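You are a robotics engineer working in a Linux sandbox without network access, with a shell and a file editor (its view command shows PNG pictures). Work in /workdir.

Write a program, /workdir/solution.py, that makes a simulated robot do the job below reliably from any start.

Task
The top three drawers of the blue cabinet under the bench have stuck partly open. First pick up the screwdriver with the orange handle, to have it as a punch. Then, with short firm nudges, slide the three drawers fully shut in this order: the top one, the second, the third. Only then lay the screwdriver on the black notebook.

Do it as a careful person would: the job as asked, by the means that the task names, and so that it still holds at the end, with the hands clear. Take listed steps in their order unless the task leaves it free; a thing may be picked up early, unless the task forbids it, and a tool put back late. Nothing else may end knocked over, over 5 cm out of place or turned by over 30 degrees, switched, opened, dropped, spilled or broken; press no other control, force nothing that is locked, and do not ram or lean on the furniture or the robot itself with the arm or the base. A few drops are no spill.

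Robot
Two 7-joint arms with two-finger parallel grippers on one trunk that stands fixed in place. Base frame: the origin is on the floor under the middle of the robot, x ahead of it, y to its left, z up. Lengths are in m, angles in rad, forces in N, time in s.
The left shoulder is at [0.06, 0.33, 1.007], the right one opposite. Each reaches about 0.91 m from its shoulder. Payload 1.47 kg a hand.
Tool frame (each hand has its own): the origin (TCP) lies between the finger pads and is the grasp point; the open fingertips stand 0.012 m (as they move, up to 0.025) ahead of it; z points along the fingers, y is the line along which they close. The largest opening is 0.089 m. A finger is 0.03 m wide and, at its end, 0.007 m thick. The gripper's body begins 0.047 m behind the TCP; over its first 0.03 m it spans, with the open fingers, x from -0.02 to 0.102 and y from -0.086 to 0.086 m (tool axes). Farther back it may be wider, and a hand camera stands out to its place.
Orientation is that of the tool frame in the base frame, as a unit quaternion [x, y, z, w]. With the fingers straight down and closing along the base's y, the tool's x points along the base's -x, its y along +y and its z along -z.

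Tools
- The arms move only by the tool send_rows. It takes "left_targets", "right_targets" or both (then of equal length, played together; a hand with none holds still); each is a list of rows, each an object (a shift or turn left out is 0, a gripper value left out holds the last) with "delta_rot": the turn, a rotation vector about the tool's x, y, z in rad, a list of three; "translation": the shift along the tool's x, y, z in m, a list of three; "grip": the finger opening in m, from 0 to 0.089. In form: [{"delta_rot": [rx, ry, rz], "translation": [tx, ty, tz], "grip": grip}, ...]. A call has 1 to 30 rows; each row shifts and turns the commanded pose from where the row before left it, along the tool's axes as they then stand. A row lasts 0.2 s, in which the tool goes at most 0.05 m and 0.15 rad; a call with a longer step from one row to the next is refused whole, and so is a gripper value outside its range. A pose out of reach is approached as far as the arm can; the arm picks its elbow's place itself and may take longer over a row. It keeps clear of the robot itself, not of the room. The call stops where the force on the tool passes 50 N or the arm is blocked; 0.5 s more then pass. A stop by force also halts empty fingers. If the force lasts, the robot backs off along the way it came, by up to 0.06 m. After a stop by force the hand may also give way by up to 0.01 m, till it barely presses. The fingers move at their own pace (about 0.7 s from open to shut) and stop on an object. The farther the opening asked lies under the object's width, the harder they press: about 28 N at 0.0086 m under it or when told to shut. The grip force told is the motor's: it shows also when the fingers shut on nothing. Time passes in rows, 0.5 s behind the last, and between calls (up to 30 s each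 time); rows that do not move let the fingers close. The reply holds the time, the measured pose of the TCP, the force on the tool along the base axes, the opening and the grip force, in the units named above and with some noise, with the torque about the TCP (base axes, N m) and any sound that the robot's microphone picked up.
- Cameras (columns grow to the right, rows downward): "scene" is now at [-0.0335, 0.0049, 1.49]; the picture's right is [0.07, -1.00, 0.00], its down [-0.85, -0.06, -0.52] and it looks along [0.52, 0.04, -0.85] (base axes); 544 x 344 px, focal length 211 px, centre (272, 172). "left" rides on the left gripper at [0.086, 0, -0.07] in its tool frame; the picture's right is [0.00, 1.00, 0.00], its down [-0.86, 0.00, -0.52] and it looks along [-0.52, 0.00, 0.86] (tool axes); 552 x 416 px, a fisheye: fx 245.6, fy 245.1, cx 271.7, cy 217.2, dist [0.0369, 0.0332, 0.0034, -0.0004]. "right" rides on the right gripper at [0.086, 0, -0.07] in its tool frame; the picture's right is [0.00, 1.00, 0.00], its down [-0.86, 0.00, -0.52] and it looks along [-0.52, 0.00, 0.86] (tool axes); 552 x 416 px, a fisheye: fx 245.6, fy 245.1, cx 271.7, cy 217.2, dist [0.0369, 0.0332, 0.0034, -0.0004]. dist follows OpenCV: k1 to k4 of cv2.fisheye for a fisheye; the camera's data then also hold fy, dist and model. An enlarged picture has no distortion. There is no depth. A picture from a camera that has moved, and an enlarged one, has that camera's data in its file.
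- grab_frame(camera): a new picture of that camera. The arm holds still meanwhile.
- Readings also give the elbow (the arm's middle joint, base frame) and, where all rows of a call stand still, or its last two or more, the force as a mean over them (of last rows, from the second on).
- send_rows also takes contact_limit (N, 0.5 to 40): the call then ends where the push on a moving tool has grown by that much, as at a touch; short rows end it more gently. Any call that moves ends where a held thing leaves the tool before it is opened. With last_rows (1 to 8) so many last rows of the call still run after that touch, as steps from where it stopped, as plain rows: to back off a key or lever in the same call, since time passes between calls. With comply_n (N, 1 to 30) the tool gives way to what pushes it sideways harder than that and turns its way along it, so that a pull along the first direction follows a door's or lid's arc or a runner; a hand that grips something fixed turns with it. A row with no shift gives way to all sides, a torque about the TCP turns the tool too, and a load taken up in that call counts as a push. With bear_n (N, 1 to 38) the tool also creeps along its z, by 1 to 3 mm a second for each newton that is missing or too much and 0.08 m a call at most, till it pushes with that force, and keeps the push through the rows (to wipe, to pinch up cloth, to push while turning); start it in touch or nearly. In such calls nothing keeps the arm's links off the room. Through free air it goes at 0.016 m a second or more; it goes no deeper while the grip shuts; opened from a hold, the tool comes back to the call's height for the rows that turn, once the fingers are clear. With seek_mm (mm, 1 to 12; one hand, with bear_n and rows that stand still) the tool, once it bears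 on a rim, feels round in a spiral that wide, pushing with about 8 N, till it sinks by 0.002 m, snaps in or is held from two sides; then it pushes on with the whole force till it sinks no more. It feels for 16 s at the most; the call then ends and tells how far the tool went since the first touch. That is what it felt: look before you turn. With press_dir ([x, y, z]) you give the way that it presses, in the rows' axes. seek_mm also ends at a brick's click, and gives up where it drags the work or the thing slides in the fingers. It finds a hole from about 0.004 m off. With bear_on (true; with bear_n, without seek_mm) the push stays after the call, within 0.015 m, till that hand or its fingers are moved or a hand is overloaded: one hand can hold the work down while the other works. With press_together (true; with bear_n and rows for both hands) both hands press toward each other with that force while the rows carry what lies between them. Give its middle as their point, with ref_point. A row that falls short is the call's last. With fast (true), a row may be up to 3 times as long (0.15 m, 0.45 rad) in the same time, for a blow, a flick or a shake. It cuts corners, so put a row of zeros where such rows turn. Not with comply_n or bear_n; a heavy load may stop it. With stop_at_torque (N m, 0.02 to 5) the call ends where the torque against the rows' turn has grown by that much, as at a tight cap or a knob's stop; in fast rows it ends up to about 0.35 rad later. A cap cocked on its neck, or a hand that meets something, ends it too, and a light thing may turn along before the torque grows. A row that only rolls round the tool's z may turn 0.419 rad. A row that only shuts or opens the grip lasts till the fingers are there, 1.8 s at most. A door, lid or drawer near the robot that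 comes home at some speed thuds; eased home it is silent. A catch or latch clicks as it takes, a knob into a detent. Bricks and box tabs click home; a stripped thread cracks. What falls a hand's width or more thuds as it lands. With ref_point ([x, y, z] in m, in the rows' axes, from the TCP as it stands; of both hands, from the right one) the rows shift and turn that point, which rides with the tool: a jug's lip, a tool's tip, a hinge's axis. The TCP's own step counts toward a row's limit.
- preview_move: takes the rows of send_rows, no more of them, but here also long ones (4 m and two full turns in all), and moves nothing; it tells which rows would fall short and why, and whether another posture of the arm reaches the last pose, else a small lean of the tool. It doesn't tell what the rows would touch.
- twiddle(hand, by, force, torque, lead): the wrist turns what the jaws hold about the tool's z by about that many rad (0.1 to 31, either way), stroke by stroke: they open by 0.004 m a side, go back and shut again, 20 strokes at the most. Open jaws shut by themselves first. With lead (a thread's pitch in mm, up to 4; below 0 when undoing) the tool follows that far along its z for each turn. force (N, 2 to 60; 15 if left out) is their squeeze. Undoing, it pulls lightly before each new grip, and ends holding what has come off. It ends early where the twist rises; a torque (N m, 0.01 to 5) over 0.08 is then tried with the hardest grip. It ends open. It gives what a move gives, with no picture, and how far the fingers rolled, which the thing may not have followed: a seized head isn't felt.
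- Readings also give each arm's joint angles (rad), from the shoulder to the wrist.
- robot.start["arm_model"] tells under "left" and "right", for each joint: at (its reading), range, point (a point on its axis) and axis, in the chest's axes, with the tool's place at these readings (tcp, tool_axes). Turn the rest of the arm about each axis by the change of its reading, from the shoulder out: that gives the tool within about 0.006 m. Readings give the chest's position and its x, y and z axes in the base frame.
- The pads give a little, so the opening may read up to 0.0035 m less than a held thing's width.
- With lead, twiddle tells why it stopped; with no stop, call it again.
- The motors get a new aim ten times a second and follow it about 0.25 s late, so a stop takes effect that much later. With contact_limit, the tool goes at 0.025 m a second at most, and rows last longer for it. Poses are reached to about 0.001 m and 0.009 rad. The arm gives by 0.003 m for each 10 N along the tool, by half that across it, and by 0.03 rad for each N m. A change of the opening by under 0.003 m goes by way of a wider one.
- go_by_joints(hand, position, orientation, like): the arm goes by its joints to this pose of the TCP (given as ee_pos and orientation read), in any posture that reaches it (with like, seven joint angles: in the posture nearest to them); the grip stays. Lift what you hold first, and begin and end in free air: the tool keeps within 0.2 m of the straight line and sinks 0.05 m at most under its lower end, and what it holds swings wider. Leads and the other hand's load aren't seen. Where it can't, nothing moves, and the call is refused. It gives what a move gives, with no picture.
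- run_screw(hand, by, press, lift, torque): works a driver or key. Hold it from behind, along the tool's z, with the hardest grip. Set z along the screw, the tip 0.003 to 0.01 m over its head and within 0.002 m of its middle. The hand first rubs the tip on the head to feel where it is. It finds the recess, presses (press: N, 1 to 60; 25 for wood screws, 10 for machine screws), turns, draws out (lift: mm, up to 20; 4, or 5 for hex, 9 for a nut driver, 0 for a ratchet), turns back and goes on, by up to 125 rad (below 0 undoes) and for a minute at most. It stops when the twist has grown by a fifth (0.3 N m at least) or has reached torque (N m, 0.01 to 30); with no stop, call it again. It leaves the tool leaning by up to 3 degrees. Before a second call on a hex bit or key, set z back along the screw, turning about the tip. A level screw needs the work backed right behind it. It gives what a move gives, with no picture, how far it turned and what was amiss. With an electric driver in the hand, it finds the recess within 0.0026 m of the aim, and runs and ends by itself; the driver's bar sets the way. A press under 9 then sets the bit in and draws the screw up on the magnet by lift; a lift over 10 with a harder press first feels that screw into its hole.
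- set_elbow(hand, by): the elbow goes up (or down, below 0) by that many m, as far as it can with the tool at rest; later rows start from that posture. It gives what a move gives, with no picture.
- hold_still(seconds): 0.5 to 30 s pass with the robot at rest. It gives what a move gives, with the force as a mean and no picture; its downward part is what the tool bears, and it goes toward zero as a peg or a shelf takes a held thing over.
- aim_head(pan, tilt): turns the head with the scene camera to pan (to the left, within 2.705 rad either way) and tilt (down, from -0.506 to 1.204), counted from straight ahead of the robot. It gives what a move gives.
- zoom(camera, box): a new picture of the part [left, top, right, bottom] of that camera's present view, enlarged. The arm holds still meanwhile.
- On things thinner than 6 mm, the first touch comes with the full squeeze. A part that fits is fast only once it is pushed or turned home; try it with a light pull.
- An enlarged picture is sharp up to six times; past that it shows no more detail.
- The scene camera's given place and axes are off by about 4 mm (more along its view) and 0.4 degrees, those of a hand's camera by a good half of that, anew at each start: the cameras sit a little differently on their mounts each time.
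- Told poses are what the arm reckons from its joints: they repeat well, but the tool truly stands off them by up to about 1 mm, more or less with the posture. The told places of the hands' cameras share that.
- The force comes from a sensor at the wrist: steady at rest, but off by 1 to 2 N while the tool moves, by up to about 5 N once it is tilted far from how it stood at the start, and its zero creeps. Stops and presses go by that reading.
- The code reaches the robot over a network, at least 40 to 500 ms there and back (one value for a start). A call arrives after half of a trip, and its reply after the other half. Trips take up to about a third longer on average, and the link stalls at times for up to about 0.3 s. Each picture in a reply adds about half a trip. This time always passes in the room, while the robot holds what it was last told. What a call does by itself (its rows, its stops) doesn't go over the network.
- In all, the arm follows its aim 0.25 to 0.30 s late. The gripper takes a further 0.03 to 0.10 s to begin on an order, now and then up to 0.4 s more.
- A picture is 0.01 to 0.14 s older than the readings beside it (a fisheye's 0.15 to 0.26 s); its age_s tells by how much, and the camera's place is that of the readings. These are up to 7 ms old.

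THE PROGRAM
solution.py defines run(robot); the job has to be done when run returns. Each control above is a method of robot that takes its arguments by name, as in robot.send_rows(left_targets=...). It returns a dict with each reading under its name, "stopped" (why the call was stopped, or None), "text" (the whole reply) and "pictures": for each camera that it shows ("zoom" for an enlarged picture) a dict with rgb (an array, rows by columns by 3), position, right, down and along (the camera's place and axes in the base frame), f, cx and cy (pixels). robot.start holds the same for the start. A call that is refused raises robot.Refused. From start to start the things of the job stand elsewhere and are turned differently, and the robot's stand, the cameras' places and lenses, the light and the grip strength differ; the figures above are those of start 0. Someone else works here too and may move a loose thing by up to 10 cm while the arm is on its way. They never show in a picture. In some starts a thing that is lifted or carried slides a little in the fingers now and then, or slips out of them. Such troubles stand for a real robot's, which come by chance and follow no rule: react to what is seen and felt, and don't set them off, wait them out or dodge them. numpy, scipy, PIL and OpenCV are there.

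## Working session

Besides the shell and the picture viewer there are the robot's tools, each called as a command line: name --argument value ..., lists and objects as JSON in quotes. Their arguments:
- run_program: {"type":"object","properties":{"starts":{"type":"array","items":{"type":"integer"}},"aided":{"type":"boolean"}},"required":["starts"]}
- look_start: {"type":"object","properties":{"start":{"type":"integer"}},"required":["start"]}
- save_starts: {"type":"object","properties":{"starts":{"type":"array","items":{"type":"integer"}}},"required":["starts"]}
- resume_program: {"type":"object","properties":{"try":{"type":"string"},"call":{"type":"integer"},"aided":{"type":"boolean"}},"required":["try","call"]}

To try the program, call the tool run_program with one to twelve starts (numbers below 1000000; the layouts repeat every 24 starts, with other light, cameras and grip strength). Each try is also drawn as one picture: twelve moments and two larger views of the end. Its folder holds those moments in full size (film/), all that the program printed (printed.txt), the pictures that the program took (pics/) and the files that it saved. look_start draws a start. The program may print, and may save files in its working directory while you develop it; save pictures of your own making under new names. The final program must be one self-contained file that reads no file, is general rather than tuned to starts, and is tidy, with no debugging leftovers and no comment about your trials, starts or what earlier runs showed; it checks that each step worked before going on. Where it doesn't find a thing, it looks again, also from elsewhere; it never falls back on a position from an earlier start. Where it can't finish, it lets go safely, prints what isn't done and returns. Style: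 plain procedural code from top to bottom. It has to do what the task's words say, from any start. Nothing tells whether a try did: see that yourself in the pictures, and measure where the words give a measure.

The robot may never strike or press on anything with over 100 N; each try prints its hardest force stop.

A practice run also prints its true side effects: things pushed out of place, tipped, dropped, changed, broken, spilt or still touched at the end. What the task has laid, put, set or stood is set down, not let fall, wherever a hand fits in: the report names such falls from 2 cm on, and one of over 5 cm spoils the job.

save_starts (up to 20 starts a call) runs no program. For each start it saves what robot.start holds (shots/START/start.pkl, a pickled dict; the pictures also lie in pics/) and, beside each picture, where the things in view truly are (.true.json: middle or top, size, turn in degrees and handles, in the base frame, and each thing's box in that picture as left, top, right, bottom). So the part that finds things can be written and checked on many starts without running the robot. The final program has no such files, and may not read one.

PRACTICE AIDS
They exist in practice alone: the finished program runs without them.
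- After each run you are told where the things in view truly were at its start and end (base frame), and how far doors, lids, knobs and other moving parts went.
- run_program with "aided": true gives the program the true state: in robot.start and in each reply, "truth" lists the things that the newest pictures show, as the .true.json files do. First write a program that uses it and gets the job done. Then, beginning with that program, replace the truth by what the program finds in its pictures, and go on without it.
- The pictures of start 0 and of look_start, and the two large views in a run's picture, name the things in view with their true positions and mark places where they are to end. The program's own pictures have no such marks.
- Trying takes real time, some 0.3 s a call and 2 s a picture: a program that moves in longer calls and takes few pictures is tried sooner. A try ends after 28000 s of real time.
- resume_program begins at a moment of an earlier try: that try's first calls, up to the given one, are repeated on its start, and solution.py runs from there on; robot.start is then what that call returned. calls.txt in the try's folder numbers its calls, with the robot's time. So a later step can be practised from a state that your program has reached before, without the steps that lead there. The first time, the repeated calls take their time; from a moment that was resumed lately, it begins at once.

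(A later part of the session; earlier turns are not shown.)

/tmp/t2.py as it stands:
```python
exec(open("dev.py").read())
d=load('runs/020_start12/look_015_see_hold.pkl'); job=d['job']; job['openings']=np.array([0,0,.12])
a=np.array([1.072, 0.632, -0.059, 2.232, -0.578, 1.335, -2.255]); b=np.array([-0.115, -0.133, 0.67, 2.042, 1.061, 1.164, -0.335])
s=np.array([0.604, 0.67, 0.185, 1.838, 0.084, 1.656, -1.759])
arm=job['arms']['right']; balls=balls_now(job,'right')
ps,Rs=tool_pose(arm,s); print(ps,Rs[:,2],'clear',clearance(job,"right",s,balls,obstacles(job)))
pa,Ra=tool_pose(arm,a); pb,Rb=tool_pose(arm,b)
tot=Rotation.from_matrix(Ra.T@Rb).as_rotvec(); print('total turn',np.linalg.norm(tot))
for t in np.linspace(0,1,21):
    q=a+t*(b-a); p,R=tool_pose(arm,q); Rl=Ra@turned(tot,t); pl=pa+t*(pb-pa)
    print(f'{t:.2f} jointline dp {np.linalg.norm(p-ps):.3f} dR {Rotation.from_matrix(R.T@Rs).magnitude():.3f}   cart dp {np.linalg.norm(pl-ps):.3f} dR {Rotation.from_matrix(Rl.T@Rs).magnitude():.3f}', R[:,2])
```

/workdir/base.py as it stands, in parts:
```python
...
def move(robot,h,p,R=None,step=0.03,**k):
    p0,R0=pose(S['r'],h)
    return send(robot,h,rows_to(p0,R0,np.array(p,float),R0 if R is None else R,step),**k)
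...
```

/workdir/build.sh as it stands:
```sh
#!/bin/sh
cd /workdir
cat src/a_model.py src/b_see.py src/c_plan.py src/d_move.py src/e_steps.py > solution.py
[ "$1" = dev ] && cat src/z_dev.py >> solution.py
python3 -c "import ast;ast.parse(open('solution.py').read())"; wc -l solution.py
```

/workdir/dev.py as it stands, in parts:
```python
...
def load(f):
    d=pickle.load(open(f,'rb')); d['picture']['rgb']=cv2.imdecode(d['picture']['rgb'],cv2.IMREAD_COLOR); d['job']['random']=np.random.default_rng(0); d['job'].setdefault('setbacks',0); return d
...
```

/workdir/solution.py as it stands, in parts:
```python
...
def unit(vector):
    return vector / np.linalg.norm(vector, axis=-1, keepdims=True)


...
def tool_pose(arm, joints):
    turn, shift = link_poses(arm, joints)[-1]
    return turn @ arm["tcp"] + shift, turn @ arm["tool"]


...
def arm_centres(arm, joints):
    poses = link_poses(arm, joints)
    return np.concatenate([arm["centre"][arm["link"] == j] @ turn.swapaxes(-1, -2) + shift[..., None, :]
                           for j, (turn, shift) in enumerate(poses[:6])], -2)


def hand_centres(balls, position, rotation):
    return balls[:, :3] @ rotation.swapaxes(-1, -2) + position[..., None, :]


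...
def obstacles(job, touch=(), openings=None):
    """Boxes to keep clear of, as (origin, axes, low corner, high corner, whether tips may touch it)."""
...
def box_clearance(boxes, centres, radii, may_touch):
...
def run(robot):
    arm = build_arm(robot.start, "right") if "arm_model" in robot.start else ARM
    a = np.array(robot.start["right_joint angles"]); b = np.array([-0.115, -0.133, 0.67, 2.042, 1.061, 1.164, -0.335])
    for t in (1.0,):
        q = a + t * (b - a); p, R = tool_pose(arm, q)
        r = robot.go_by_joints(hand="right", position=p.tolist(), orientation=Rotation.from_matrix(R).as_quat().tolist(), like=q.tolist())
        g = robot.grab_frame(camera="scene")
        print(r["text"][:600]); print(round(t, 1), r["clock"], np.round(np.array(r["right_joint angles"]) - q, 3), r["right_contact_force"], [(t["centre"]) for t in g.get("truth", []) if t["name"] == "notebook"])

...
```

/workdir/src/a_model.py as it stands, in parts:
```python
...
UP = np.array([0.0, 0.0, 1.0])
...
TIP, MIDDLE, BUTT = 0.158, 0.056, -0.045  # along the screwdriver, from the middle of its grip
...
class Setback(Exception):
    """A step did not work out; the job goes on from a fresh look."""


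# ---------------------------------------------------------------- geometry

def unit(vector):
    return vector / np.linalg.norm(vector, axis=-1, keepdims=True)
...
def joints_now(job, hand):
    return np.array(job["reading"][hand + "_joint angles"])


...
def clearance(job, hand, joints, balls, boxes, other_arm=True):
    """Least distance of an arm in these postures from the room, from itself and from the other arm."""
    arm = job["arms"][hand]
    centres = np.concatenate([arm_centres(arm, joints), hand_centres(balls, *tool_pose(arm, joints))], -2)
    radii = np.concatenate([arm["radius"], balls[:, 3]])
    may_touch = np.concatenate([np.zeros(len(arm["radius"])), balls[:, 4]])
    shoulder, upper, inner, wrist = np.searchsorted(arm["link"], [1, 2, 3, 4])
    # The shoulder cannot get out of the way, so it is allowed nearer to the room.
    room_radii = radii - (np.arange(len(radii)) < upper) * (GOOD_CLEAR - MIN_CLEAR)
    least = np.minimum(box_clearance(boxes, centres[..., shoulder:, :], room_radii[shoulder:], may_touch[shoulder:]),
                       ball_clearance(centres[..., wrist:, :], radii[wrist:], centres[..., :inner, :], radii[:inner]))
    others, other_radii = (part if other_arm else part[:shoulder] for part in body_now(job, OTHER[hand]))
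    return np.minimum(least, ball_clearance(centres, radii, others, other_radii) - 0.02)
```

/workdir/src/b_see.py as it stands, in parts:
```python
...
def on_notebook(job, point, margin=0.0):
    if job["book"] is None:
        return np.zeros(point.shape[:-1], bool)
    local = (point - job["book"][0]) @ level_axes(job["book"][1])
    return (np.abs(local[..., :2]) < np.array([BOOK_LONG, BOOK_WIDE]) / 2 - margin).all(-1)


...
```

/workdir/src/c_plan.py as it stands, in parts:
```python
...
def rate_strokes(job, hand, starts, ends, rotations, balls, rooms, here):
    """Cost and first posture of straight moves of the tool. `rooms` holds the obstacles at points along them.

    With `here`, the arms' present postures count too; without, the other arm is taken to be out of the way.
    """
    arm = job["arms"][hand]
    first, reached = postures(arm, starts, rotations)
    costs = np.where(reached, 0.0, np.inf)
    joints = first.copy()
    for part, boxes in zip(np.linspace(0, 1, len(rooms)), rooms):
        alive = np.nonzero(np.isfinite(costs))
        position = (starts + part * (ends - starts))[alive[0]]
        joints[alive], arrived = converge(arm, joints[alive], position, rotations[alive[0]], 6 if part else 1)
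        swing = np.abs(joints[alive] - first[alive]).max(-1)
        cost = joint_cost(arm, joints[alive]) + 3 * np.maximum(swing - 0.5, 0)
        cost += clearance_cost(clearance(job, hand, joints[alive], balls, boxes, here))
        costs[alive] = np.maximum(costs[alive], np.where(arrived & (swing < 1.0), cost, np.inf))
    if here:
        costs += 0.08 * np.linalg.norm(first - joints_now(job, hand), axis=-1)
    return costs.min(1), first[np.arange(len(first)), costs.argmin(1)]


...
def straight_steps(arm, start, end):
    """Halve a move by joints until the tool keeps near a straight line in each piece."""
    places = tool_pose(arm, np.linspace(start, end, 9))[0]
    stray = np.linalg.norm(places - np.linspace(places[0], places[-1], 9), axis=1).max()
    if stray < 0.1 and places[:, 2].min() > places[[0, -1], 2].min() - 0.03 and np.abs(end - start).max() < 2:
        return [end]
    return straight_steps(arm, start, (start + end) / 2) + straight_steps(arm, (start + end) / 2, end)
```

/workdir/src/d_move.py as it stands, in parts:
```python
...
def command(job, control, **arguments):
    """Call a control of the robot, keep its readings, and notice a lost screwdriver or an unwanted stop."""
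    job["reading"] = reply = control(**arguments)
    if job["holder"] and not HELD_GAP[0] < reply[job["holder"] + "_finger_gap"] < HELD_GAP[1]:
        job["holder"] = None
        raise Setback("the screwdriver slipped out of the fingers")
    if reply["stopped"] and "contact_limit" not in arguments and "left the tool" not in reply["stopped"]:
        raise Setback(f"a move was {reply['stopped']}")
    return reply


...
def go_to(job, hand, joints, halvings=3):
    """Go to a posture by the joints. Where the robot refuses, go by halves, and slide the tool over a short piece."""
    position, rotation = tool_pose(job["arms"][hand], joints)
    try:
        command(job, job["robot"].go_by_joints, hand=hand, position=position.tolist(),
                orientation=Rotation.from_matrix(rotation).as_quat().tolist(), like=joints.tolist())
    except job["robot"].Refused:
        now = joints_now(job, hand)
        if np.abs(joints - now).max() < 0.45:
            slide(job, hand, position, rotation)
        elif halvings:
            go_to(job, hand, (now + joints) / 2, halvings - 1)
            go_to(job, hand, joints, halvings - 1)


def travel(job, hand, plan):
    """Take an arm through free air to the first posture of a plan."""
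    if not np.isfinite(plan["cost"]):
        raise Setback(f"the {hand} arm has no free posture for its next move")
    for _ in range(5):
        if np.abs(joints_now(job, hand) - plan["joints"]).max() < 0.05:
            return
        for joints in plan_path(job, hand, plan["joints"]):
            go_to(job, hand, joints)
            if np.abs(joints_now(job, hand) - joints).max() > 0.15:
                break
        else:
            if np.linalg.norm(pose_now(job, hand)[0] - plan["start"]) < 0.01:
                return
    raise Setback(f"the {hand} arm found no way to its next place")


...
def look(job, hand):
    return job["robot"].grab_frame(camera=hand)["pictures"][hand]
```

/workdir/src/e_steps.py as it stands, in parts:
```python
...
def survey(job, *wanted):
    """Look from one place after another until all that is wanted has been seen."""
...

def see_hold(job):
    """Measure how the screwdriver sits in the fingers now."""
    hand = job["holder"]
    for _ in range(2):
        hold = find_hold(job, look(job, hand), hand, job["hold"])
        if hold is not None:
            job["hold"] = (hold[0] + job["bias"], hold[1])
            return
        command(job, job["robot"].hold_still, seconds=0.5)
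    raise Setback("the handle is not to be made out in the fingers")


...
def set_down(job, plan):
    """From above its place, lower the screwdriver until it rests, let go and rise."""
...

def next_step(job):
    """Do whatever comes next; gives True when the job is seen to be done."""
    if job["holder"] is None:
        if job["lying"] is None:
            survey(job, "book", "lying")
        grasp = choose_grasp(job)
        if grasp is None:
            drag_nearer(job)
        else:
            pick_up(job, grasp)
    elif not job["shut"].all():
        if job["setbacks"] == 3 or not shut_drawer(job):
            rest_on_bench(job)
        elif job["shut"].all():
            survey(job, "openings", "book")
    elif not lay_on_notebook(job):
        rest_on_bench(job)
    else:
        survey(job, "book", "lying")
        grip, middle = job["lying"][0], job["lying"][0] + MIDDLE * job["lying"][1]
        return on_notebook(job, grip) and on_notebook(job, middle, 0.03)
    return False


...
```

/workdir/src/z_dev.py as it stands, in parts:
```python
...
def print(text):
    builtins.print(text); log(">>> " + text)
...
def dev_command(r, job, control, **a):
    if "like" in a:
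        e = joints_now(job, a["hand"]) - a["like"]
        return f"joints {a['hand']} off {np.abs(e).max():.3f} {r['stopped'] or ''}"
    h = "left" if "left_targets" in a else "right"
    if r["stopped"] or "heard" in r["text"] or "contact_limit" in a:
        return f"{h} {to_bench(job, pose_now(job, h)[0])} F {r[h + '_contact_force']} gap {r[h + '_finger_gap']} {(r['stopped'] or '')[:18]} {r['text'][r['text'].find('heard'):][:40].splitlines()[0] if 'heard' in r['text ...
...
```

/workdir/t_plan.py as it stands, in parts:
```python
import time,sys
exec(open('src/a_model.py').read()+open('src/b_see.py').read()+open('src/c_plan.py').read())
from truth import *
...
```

```bash
cd /workdir && cat >> /tmp/t2.py <<'E'
print('along the observed direction')
for k in np.linspace(0,3,16):
    q=a+k*(s-a); p,R=tool_pose(arm,q)
    c=np.concatenate([arm_centres(arm,q),hand_centres(balls,p,R)]); r=np.concatenate([arm['radius'],balls[:,3]])
    dd=[box_clearance(obstacles(job,('x',)),c[i:i+1],r[i:i+1],0) for i in range(4,len(r))]; i=int(np.argmin(dd))+4
    print(f'{k:.1f}',q,p,f'{min(dd):.3f}',i,c[i], 'fromline',np.linalg.norm(np.cross(p-pa,unit(pb-pa))).round(3))
print('dev rot (tool axes)',Rotation.from_matrix(tool_pose(arm,a+0.35*(b-a))[1].T@Rs).as_rotvec(),'base',Rotation.from_matrix(Rs@tool_pose(arm,a+0.35*(b-a))[1].T).as_rotvec())
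print('range',arm['range'].T)
E
python3 /tmp/t2.py | tail -21; sed -i 's/for t in (1.0,):/for t in (0.5, 1.0):/; s/print(r\["text"\]\[:600\]); //' solution.py
```

```text
1.00 jointline dp 0.362 dR 1.994   cart dp 0.362 dR 1.994 [-0.216  0.751 -0.624]
along the observed direction
0.0 [ 1.072  0.632 -0.059  2.232 -0.578  1.335 -2.255] [ 0.297 -0.192  0.731] 0.045 62 [ 0.434 -0.162  0.656] fromline 0.0
0.2 [ 0.978  0.64  -0.01   2.153 -0.446  1.399 -2.156] [ 0.285 -0.179  0.735] 0.056 32 [ 0.206 -0.117  0.805] fromline 0.016
0.4 [ 0.885  0.647  0.039  2.074 -0.313  1.463 -2.057] [ 0.274 -0.161  0.741] 0.061 32 [ 0.208 -0.083  0.81 ] fromline 0.033
0.6 [ 0.791  0.655  0.087  1.996 -0.181  1.528 -1.957] [ 0.265 -0.137  0.751] 0.030 25 [0.373 0.046 0.878] fromline 0.051
0.8 [ 0.698  0.662  0.136  1.917 -0.048  1.592 -1.858] [ 0.261 -0.109  0.766] 0.002 25 [0.406 0.044 0.895] fromline 0.068
1.0 [ 0.604  0.67   0.185  1.838  0.084  1.656 -1.759] [ 0.262 -0.078  0.787] -0.018 25 [0.439 0.039 0.914] fromline 0.08
1.2 [ 0.51   0.678  0.234  1.759  0.216  1.72  -1.66 ] [ 0.27  -0.046  0.815] -0.023 25 [0.472 0.03  0.936] fromline 0.086
1.4 [ 0.417  0.685  0.283  1.68   0.349  1.784 -1.561] [ 0.285 -0.017  0.851] -0.003 26 [0.461 0.01  0.938] fromline 0.084
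1.6 [ 0.323  0.693  0.331  1.602  0.481  1.849 -1.461] [0.307 0.008 0.894] -0.003 44 [0.476 0.025 0.917] fromline 0.072
1.8 [ 0.23   0.7    0.38   1.523  0.614  1.913 -1.362] [0.334 0.025 0.943] 0.021 44 [0.506 0.016 0.952] fromline 0.049
2.0 [ 0.136  0.708  0.429  1.444  0.746  1.977 -1.263] [0.365 0.031 0.999] 0.053 48 [0.426 0.036 0.972] fromline 0.016
2.2 [ 0.042  0.716  0.478  1.365  0.878  2.041 -1.164] [0.397 0.025 1.059] 0.098 48 [0.457 0.026 1.028] fromline 0.034
2.4 [-0.051  0.723  0.527  1.286  1.011  2.105 -1.065] [0.428 0.006 1.123] 0.106 25 [ 0.642 -0.116  1.119] fromline 0.091
2.6 [-0.145  0.731  0.575  1.208  1.143  2.17  -0.965] [ 0.454 -0.026  1.186] 0.104 25 [ 0.66  -0.159  1.158] fromline 0.157
2.8 [-0.238  0.738  0.624  1.129  1.276  2.234 -0.866] [ 0.472 -0.071  1.248] 0.133 25 [ 0.672 -0.207  1.199] fromline 0.23
3.0 [-0.332  0.746  0.673  1.05   1.408  2.298 -0.767] [ 0.48  -0.127  1.306] 0.175 25 [ 0.677 -0.261  1.24 ] fromline 0.307
dev rot (tool axes) [ 0.327  0.22  -0.138] base [-0.077  0.41  -0.   ]
range [[-3.054 -2.025 -3.054 -0.052 -3.054 -1.658 -3.054]
 [ 3.054  2.059  3.054  3.159  3.054  3.107  3.054]]
```

resume_program --try "runs/020_start12" --call 65 --aided true

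```text
start 12: the program ran to its end; ended at 107 s after 4 calls; force stops 0; side effects: screwdriver is still touched; picture: runs/027_start12/film.png
truly, at the start (base frame, m): cross screwdriver middle [0.581, -0.298, 0.915], turned -173.0 degrees; top drawer cabinet drawer middle [0.593, -0.15, 0.706], slid to 0.08 (shut 0.0, open 0.375); second drawer cabinet drawer middle [0.573, -0.15, 0.634], slid to 0.1 (shut 0.0, open 0.375); third drawer cabinet drawer middle [0.553, -0.15, 0.562], slid to 0.12 (shut 0.0, open 0.375); notebook middle [0.571, 0.101, 0.906], turned 135.0 degrees
truly, at the end (base frame, m): cross screwdriver middle [0.33, 0.064, 1.074], turned -156.0 degrees; top drawer cabinet drawer middle [0.673, -0.15, 0.706], slid to -0.0 (shut 0.0, open 0.375); second drawer cabinet drawer middle [0.673, -0.15, 0.634], slid to -0.0 (shut 0.0, open 0.375); third drawer cabinet drawer middle [0.553, -0.15, 0.562], slid to 0.12 (shut 0.0, open 0.375); notebook middle [0.571, 0.101, 0.906], turned 135.0 degrees; emergency stop middle [0.8, 0.084, 0.984], slid to 0.0 (shut 0.0, open 0.008); reset button middle [0.795, 0.164, 0.962], slid to -0.0 (shut 0.0, open 0.004)
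truly, parts that move: top drawer cabinet drawer slides from 0 (shut) to 375 (open) mm: 80 at the start, -0 to 80 on the way, -0 at the end; second drawer cabinet drawer slides from 0 (shut) to 375 (open) mm: 100 at the start, -0 to 100 on the way, -0 at the end; third drawer cabinet drawer slides from 0 (shut) to 375 (open) mm: 120 at the start, 120 to 120 on the way, 120 at the end; fourth drawer cabinet drawer slides from 0 (shut) to 375 (open) mm: 0 at the start, 0 to 0 on the way, 0 at the end; emergency stop slides from 0 (shut) to 8 (open) mm: 0 at the start, 0 to 0 on the way, 0 at the end; reset button slides from 0 (shut) to 4 (open) mm: -0 at the start, -0 to -0 on the way, -0 at the end
0.5 104.0 [-0.013 -0.002  0.012  0.001  0.002 -0.001 -0.004] [1.1, -0.2, -2.1] [[0.571, 0.101, 0.906]]
1.0 106.2 [-0.004  0.002  0.005 -0.003 -0.007  0.     0.002] [1.7, -0.2, -1.7] [[0.571, 0.101, 0.906]]
```

```bash
cd /workdir && cat >> /tmp/t2.py <<'E'
print('UP in tool: start',Ra.T@UP,'end',Rb.T@UP,'stop',Rs.T@UP)
ua,ub,us=Ra.T@UP,Rb.T@UP,Rs.T@UP
n=unit(np.cross(ua,ub)); print('off great circle',np.arcsin(us@n),'angle a-b',np.arccos(ua@ub),'a-s',np.arccos(ua@us),'s-b',np.arccos(ub@us))
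for t in np.linspace(0,1,21):
    u=tool_pose(arm,a+t*(b-a))[1].T@UP; print(f'{t:.2f}',u,'off',np.arcsin(u@n).round(3),'to a',np.arccos(np.clip(u@ua,-1,1)).round(3),'to b',np.arccos(np.clip(u@ub,-1,1)).round(3))
E
python3 /tmp/t2.py | tail -23
```

```text
UP in tool: start [ 0.421 -0.799 -0.43 ] end [ 0.14  -0.768 -0.624] stop [ 0.319 -0.797 -0.513]
off great circle 0.0026241205076418723 angle a-b 0.3443263589160408 a-s 0.1319908629724332 s-b 0.2123773999526256
0.00 [ 0.421 -0.799 -0.43 ] off 0.0 to a 0.0 to b 0.344
0.05 [ 0.337 -0.8   -0.496] off -0.0 to a 0.107 to b 0.238
0.10 [ 0.263 -0.786 -0.559] off 0.01 to a 0.205 to b 0.14
0.15 [ 0.199 -0.761 -0.617] off 0.029 to a 0.293 to b 0.06
0.20 [ 0.148 -0.728 -0.67 ] off 0.057 to a 0.372 to b 0.062
0.25 [ 0.111 -0.689 -0.717] off 0.091 to a 0.44 to b 0.126
0.30 [ 0.086 -0.648 -0.757] off 0.128 to a 0.497 to b 0.187
0.35 [ 0.074 -0.608 -0.79 ] off 0.168 to a 0.542 to b 0.24
0.40 [ 0.074 -0.573 -0.816] off 0.206 to a 0.575 to b 0.283
0.45 [ 0.083 -0.543 -0.835] off 0.241 to a 0.595 to b 0.315
0.50 [ 0.099 -0.522 -0.847] off 0.27 to a 0.604 to b 0.336
0.55 [ 0.12  -0.51  -0.851] off 0.291 to a 0.602 to b 0.346
0.60 [ 0.143 -0.509 -0.849] off 0.302 to a 0.589 to b 0.345
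0.65 [ 0.166 -0.517 -0.839] off 0.303 to a 0.566 to b 0.333
0.70 [ 0.186 -0.536 -0.824] off 0.291 to a 0.535 to b 0.311
0.75 [ 0.201 -0.563 -0.802] off 0.268 to a 0.498 to b 0.279
0.80 [ 0.208 -0.597 -0.775] off 0.233 to a 0.457 to b 0.239
0.85 [ 0.206 -0.637 -0.743] off 0.187 to a 0.416 to b 0.19
0.90 [ 0.195 -0.68  -0.707] off 0.132 to a 0.379 to b 0.133
0.95 [ 0.173 -0.725 -0.667] off 0.069 to a 0.353 to b 0.07
1.00 [ 0.14  -0.768 -0.624] off -0.0 to a 0.344 to b 0.0
```

```bash
cd /workdir && python3 - <<'E'
def sub(f,a,b):
    s=open(f).read(); assert s.count(a)==1,(f,a,s.count(a)); open(f,'w').write(s.replace(a,b))
sub('src/c_plan.py','''    """Halve a move by joints until the tool keeps near a straight line in each piece."""
    places = tool_pose(arm, np.linspace(start, end, 9))[0]
    stray = np.linalg.norm(places - np.linspace(places[0], places[-1], 9), axis=1).max()
    if stray < 0.1 and places[:, 2].min() > places[[0, -1], 2].min() - 0.03 and np.abs(end - start).max() < 2:
        return [end]
''','''    """Halve a move by joints until the tool goes nearly straight and tilts evenly in each piece.

    The robot evens out the tilt on its way, which in a longer piece would take the wrist off the checked path.
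    """
    places, rotations = tool_pose(arm, np.linspace(start, end, 9))
    stray = np.linalg.norm(places - np.linspace(places[0], places[-1], 9), axis=1).max()
    sink = places[[0, -1], 2].min() - places[:, 2].min()
    ups = UP @ rotations
    sway = np.linalg.norm(ups - unit(np.linspace(ups[0], ups[-1], 9)), axis=1).max()
    if stray < 0.06 and sink < 0.03 and sway < 0.03 and np.abs(end - start).max() < 1.5:
        return [end]
''')
sub('src/c_plan.py','costs += 0.08 * np.linalg.norm','costs += 0.2 * np.linalg.norm')
# refusals become setbacks
sub('src/a_model.py','''    """A step did not work out; the job goes on from a fresh look."""
''','''    """A step did not work out; the job goes on from a fresh look."""


class Refusal(Setback):
    """The robot would not make a move."""
''')
sub('src/d_move.py','''    job["reading"] = reply = control(**arguments)
''','''    try:
        job["reading"] = reply = control(**arguments)
    except job["robot"].Refused as refusal:
        raise Refusal(f"a move was refused ({refusal})") from refusal
''')
sub('src/d_move.py','''    except job["robot"].Refused:
        now''','''    except Refusal:
        now''')
sub('src/e_steps.py','''def see_hold(job):
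    """Measure how the screwdriver sits in the fingers now."""''','''def see_hold(job, needed=True):
    """Measure how the screwdriver sits in the fingers now."""''')
sub('src/e_steps.py','''    raise Setback("the handle is not to be made out in the fingers")
''','''    if needed:
        raise Setback("the handle is not to be made out in the fingers")
''')
sub('src/e_steps.py','''    see_hold(job)
    set_down(job, plan)
''','''    see_hold(job, needed=False)
    set_down(job, plan)
''')
sub('src/e_steps.py','''def next_step(job):''','''def lies_on_notebook(job):
    """Take the hand away and look. From afar the screwdriver's ends look alike, so the near view gives its direction."""
    near = job["lying"]
    survey(job, "book", "lying")
    if near is not None and np.linalg.norm(near[0] - job["lying"][0]) < 0.03:
        job["lying"] = near
    grip, axis = job["lying"]
    return on_notebook(job, grip) and on_notebook(job, grip + MIDDLE * axis, 0.03)


def next_step(job):''')
sub('src/e_steps.py','''        survey(job, "book", "lying")
        grip, middle = job["lying"][0], job["lying"][0] + MIDDLE * job["lying"][1]
        return on_notebook(job, grip) and on_notebook(job, middle, 0.03)
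''','''        return lies_on_notebook(job)
''')
E
cat > t_shift.py <<'E'
import glob,pickle,sys,numpy as np
for run in sorted(sum((glob.glob(f'runs/{p}') for p in sys.argv[1].split(',')),[])):
    first={}; last={}; out=[]
    for f in sorted(glob.glob(run+'/look*')):
        d=pickle.load(open(f,'rb'))
        for n,t in d['truth'].items():
            if 'drawer' in n or 'screwdriver' in n or t['centre'][2]<0.85: continue
            c=np.array(t['centre'])
            if n in last and np.linalg.norm(c-last[n])>0.0025: out.append(f"{n} {np.round((c-last[n])*1000)} at {f[-24:-4]} t={d['job']['reading']['clock']}")
            last[n]=c
    if out: print(run,out)
E
python3 t_shift.py '016*,017*,018*,019*,020*'
```

```text
runs/020_start12 ['notebook [19.  3.  0.] at 12/look_016_see_hold t=119.0']
```

```bash
cd /workdir && python3 - <<'E'
def sub(f,a,b):
    s=open(f).read(); assert s.count(a)==1,(f,a,s.count(a)); open(f,'w').write(s.replace(a,b))
sub('src/d_move.py','''    for _ in range(5):
        if np.abs''','''    arm = job["arms"][hand]
    for _ in range(5):
        if np.abs''')
sub('src/d_move.py','''            if np.abs(joints_now(job, hand) - joints).max() > 0.15:
''','''            if np.abs(arm_centres(arm, joints_now(job, hand)) - arm_centres(arm, joints)).max() > 0.025:
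''')
sub('src/z_dev.py','''        return f"joints {a['hand']} off {np.abs(e).max():.3f} {r['stopped'] or ''}"''','''        arm = job["arms"][a["hand"]]; d = np.abs(arm_centres(arm, joints_now(job, a["hand"])) - arm_centres(arm, np.array(a["like"]))).max()
        return f"joints {a['hand']} off {np.abs(e).max():.3f} {d:.3f} {np.array(a['like'])} {r['stopped'] or ''}"''')
E
./build.sh dev
```

```text
1329 solution.py
```

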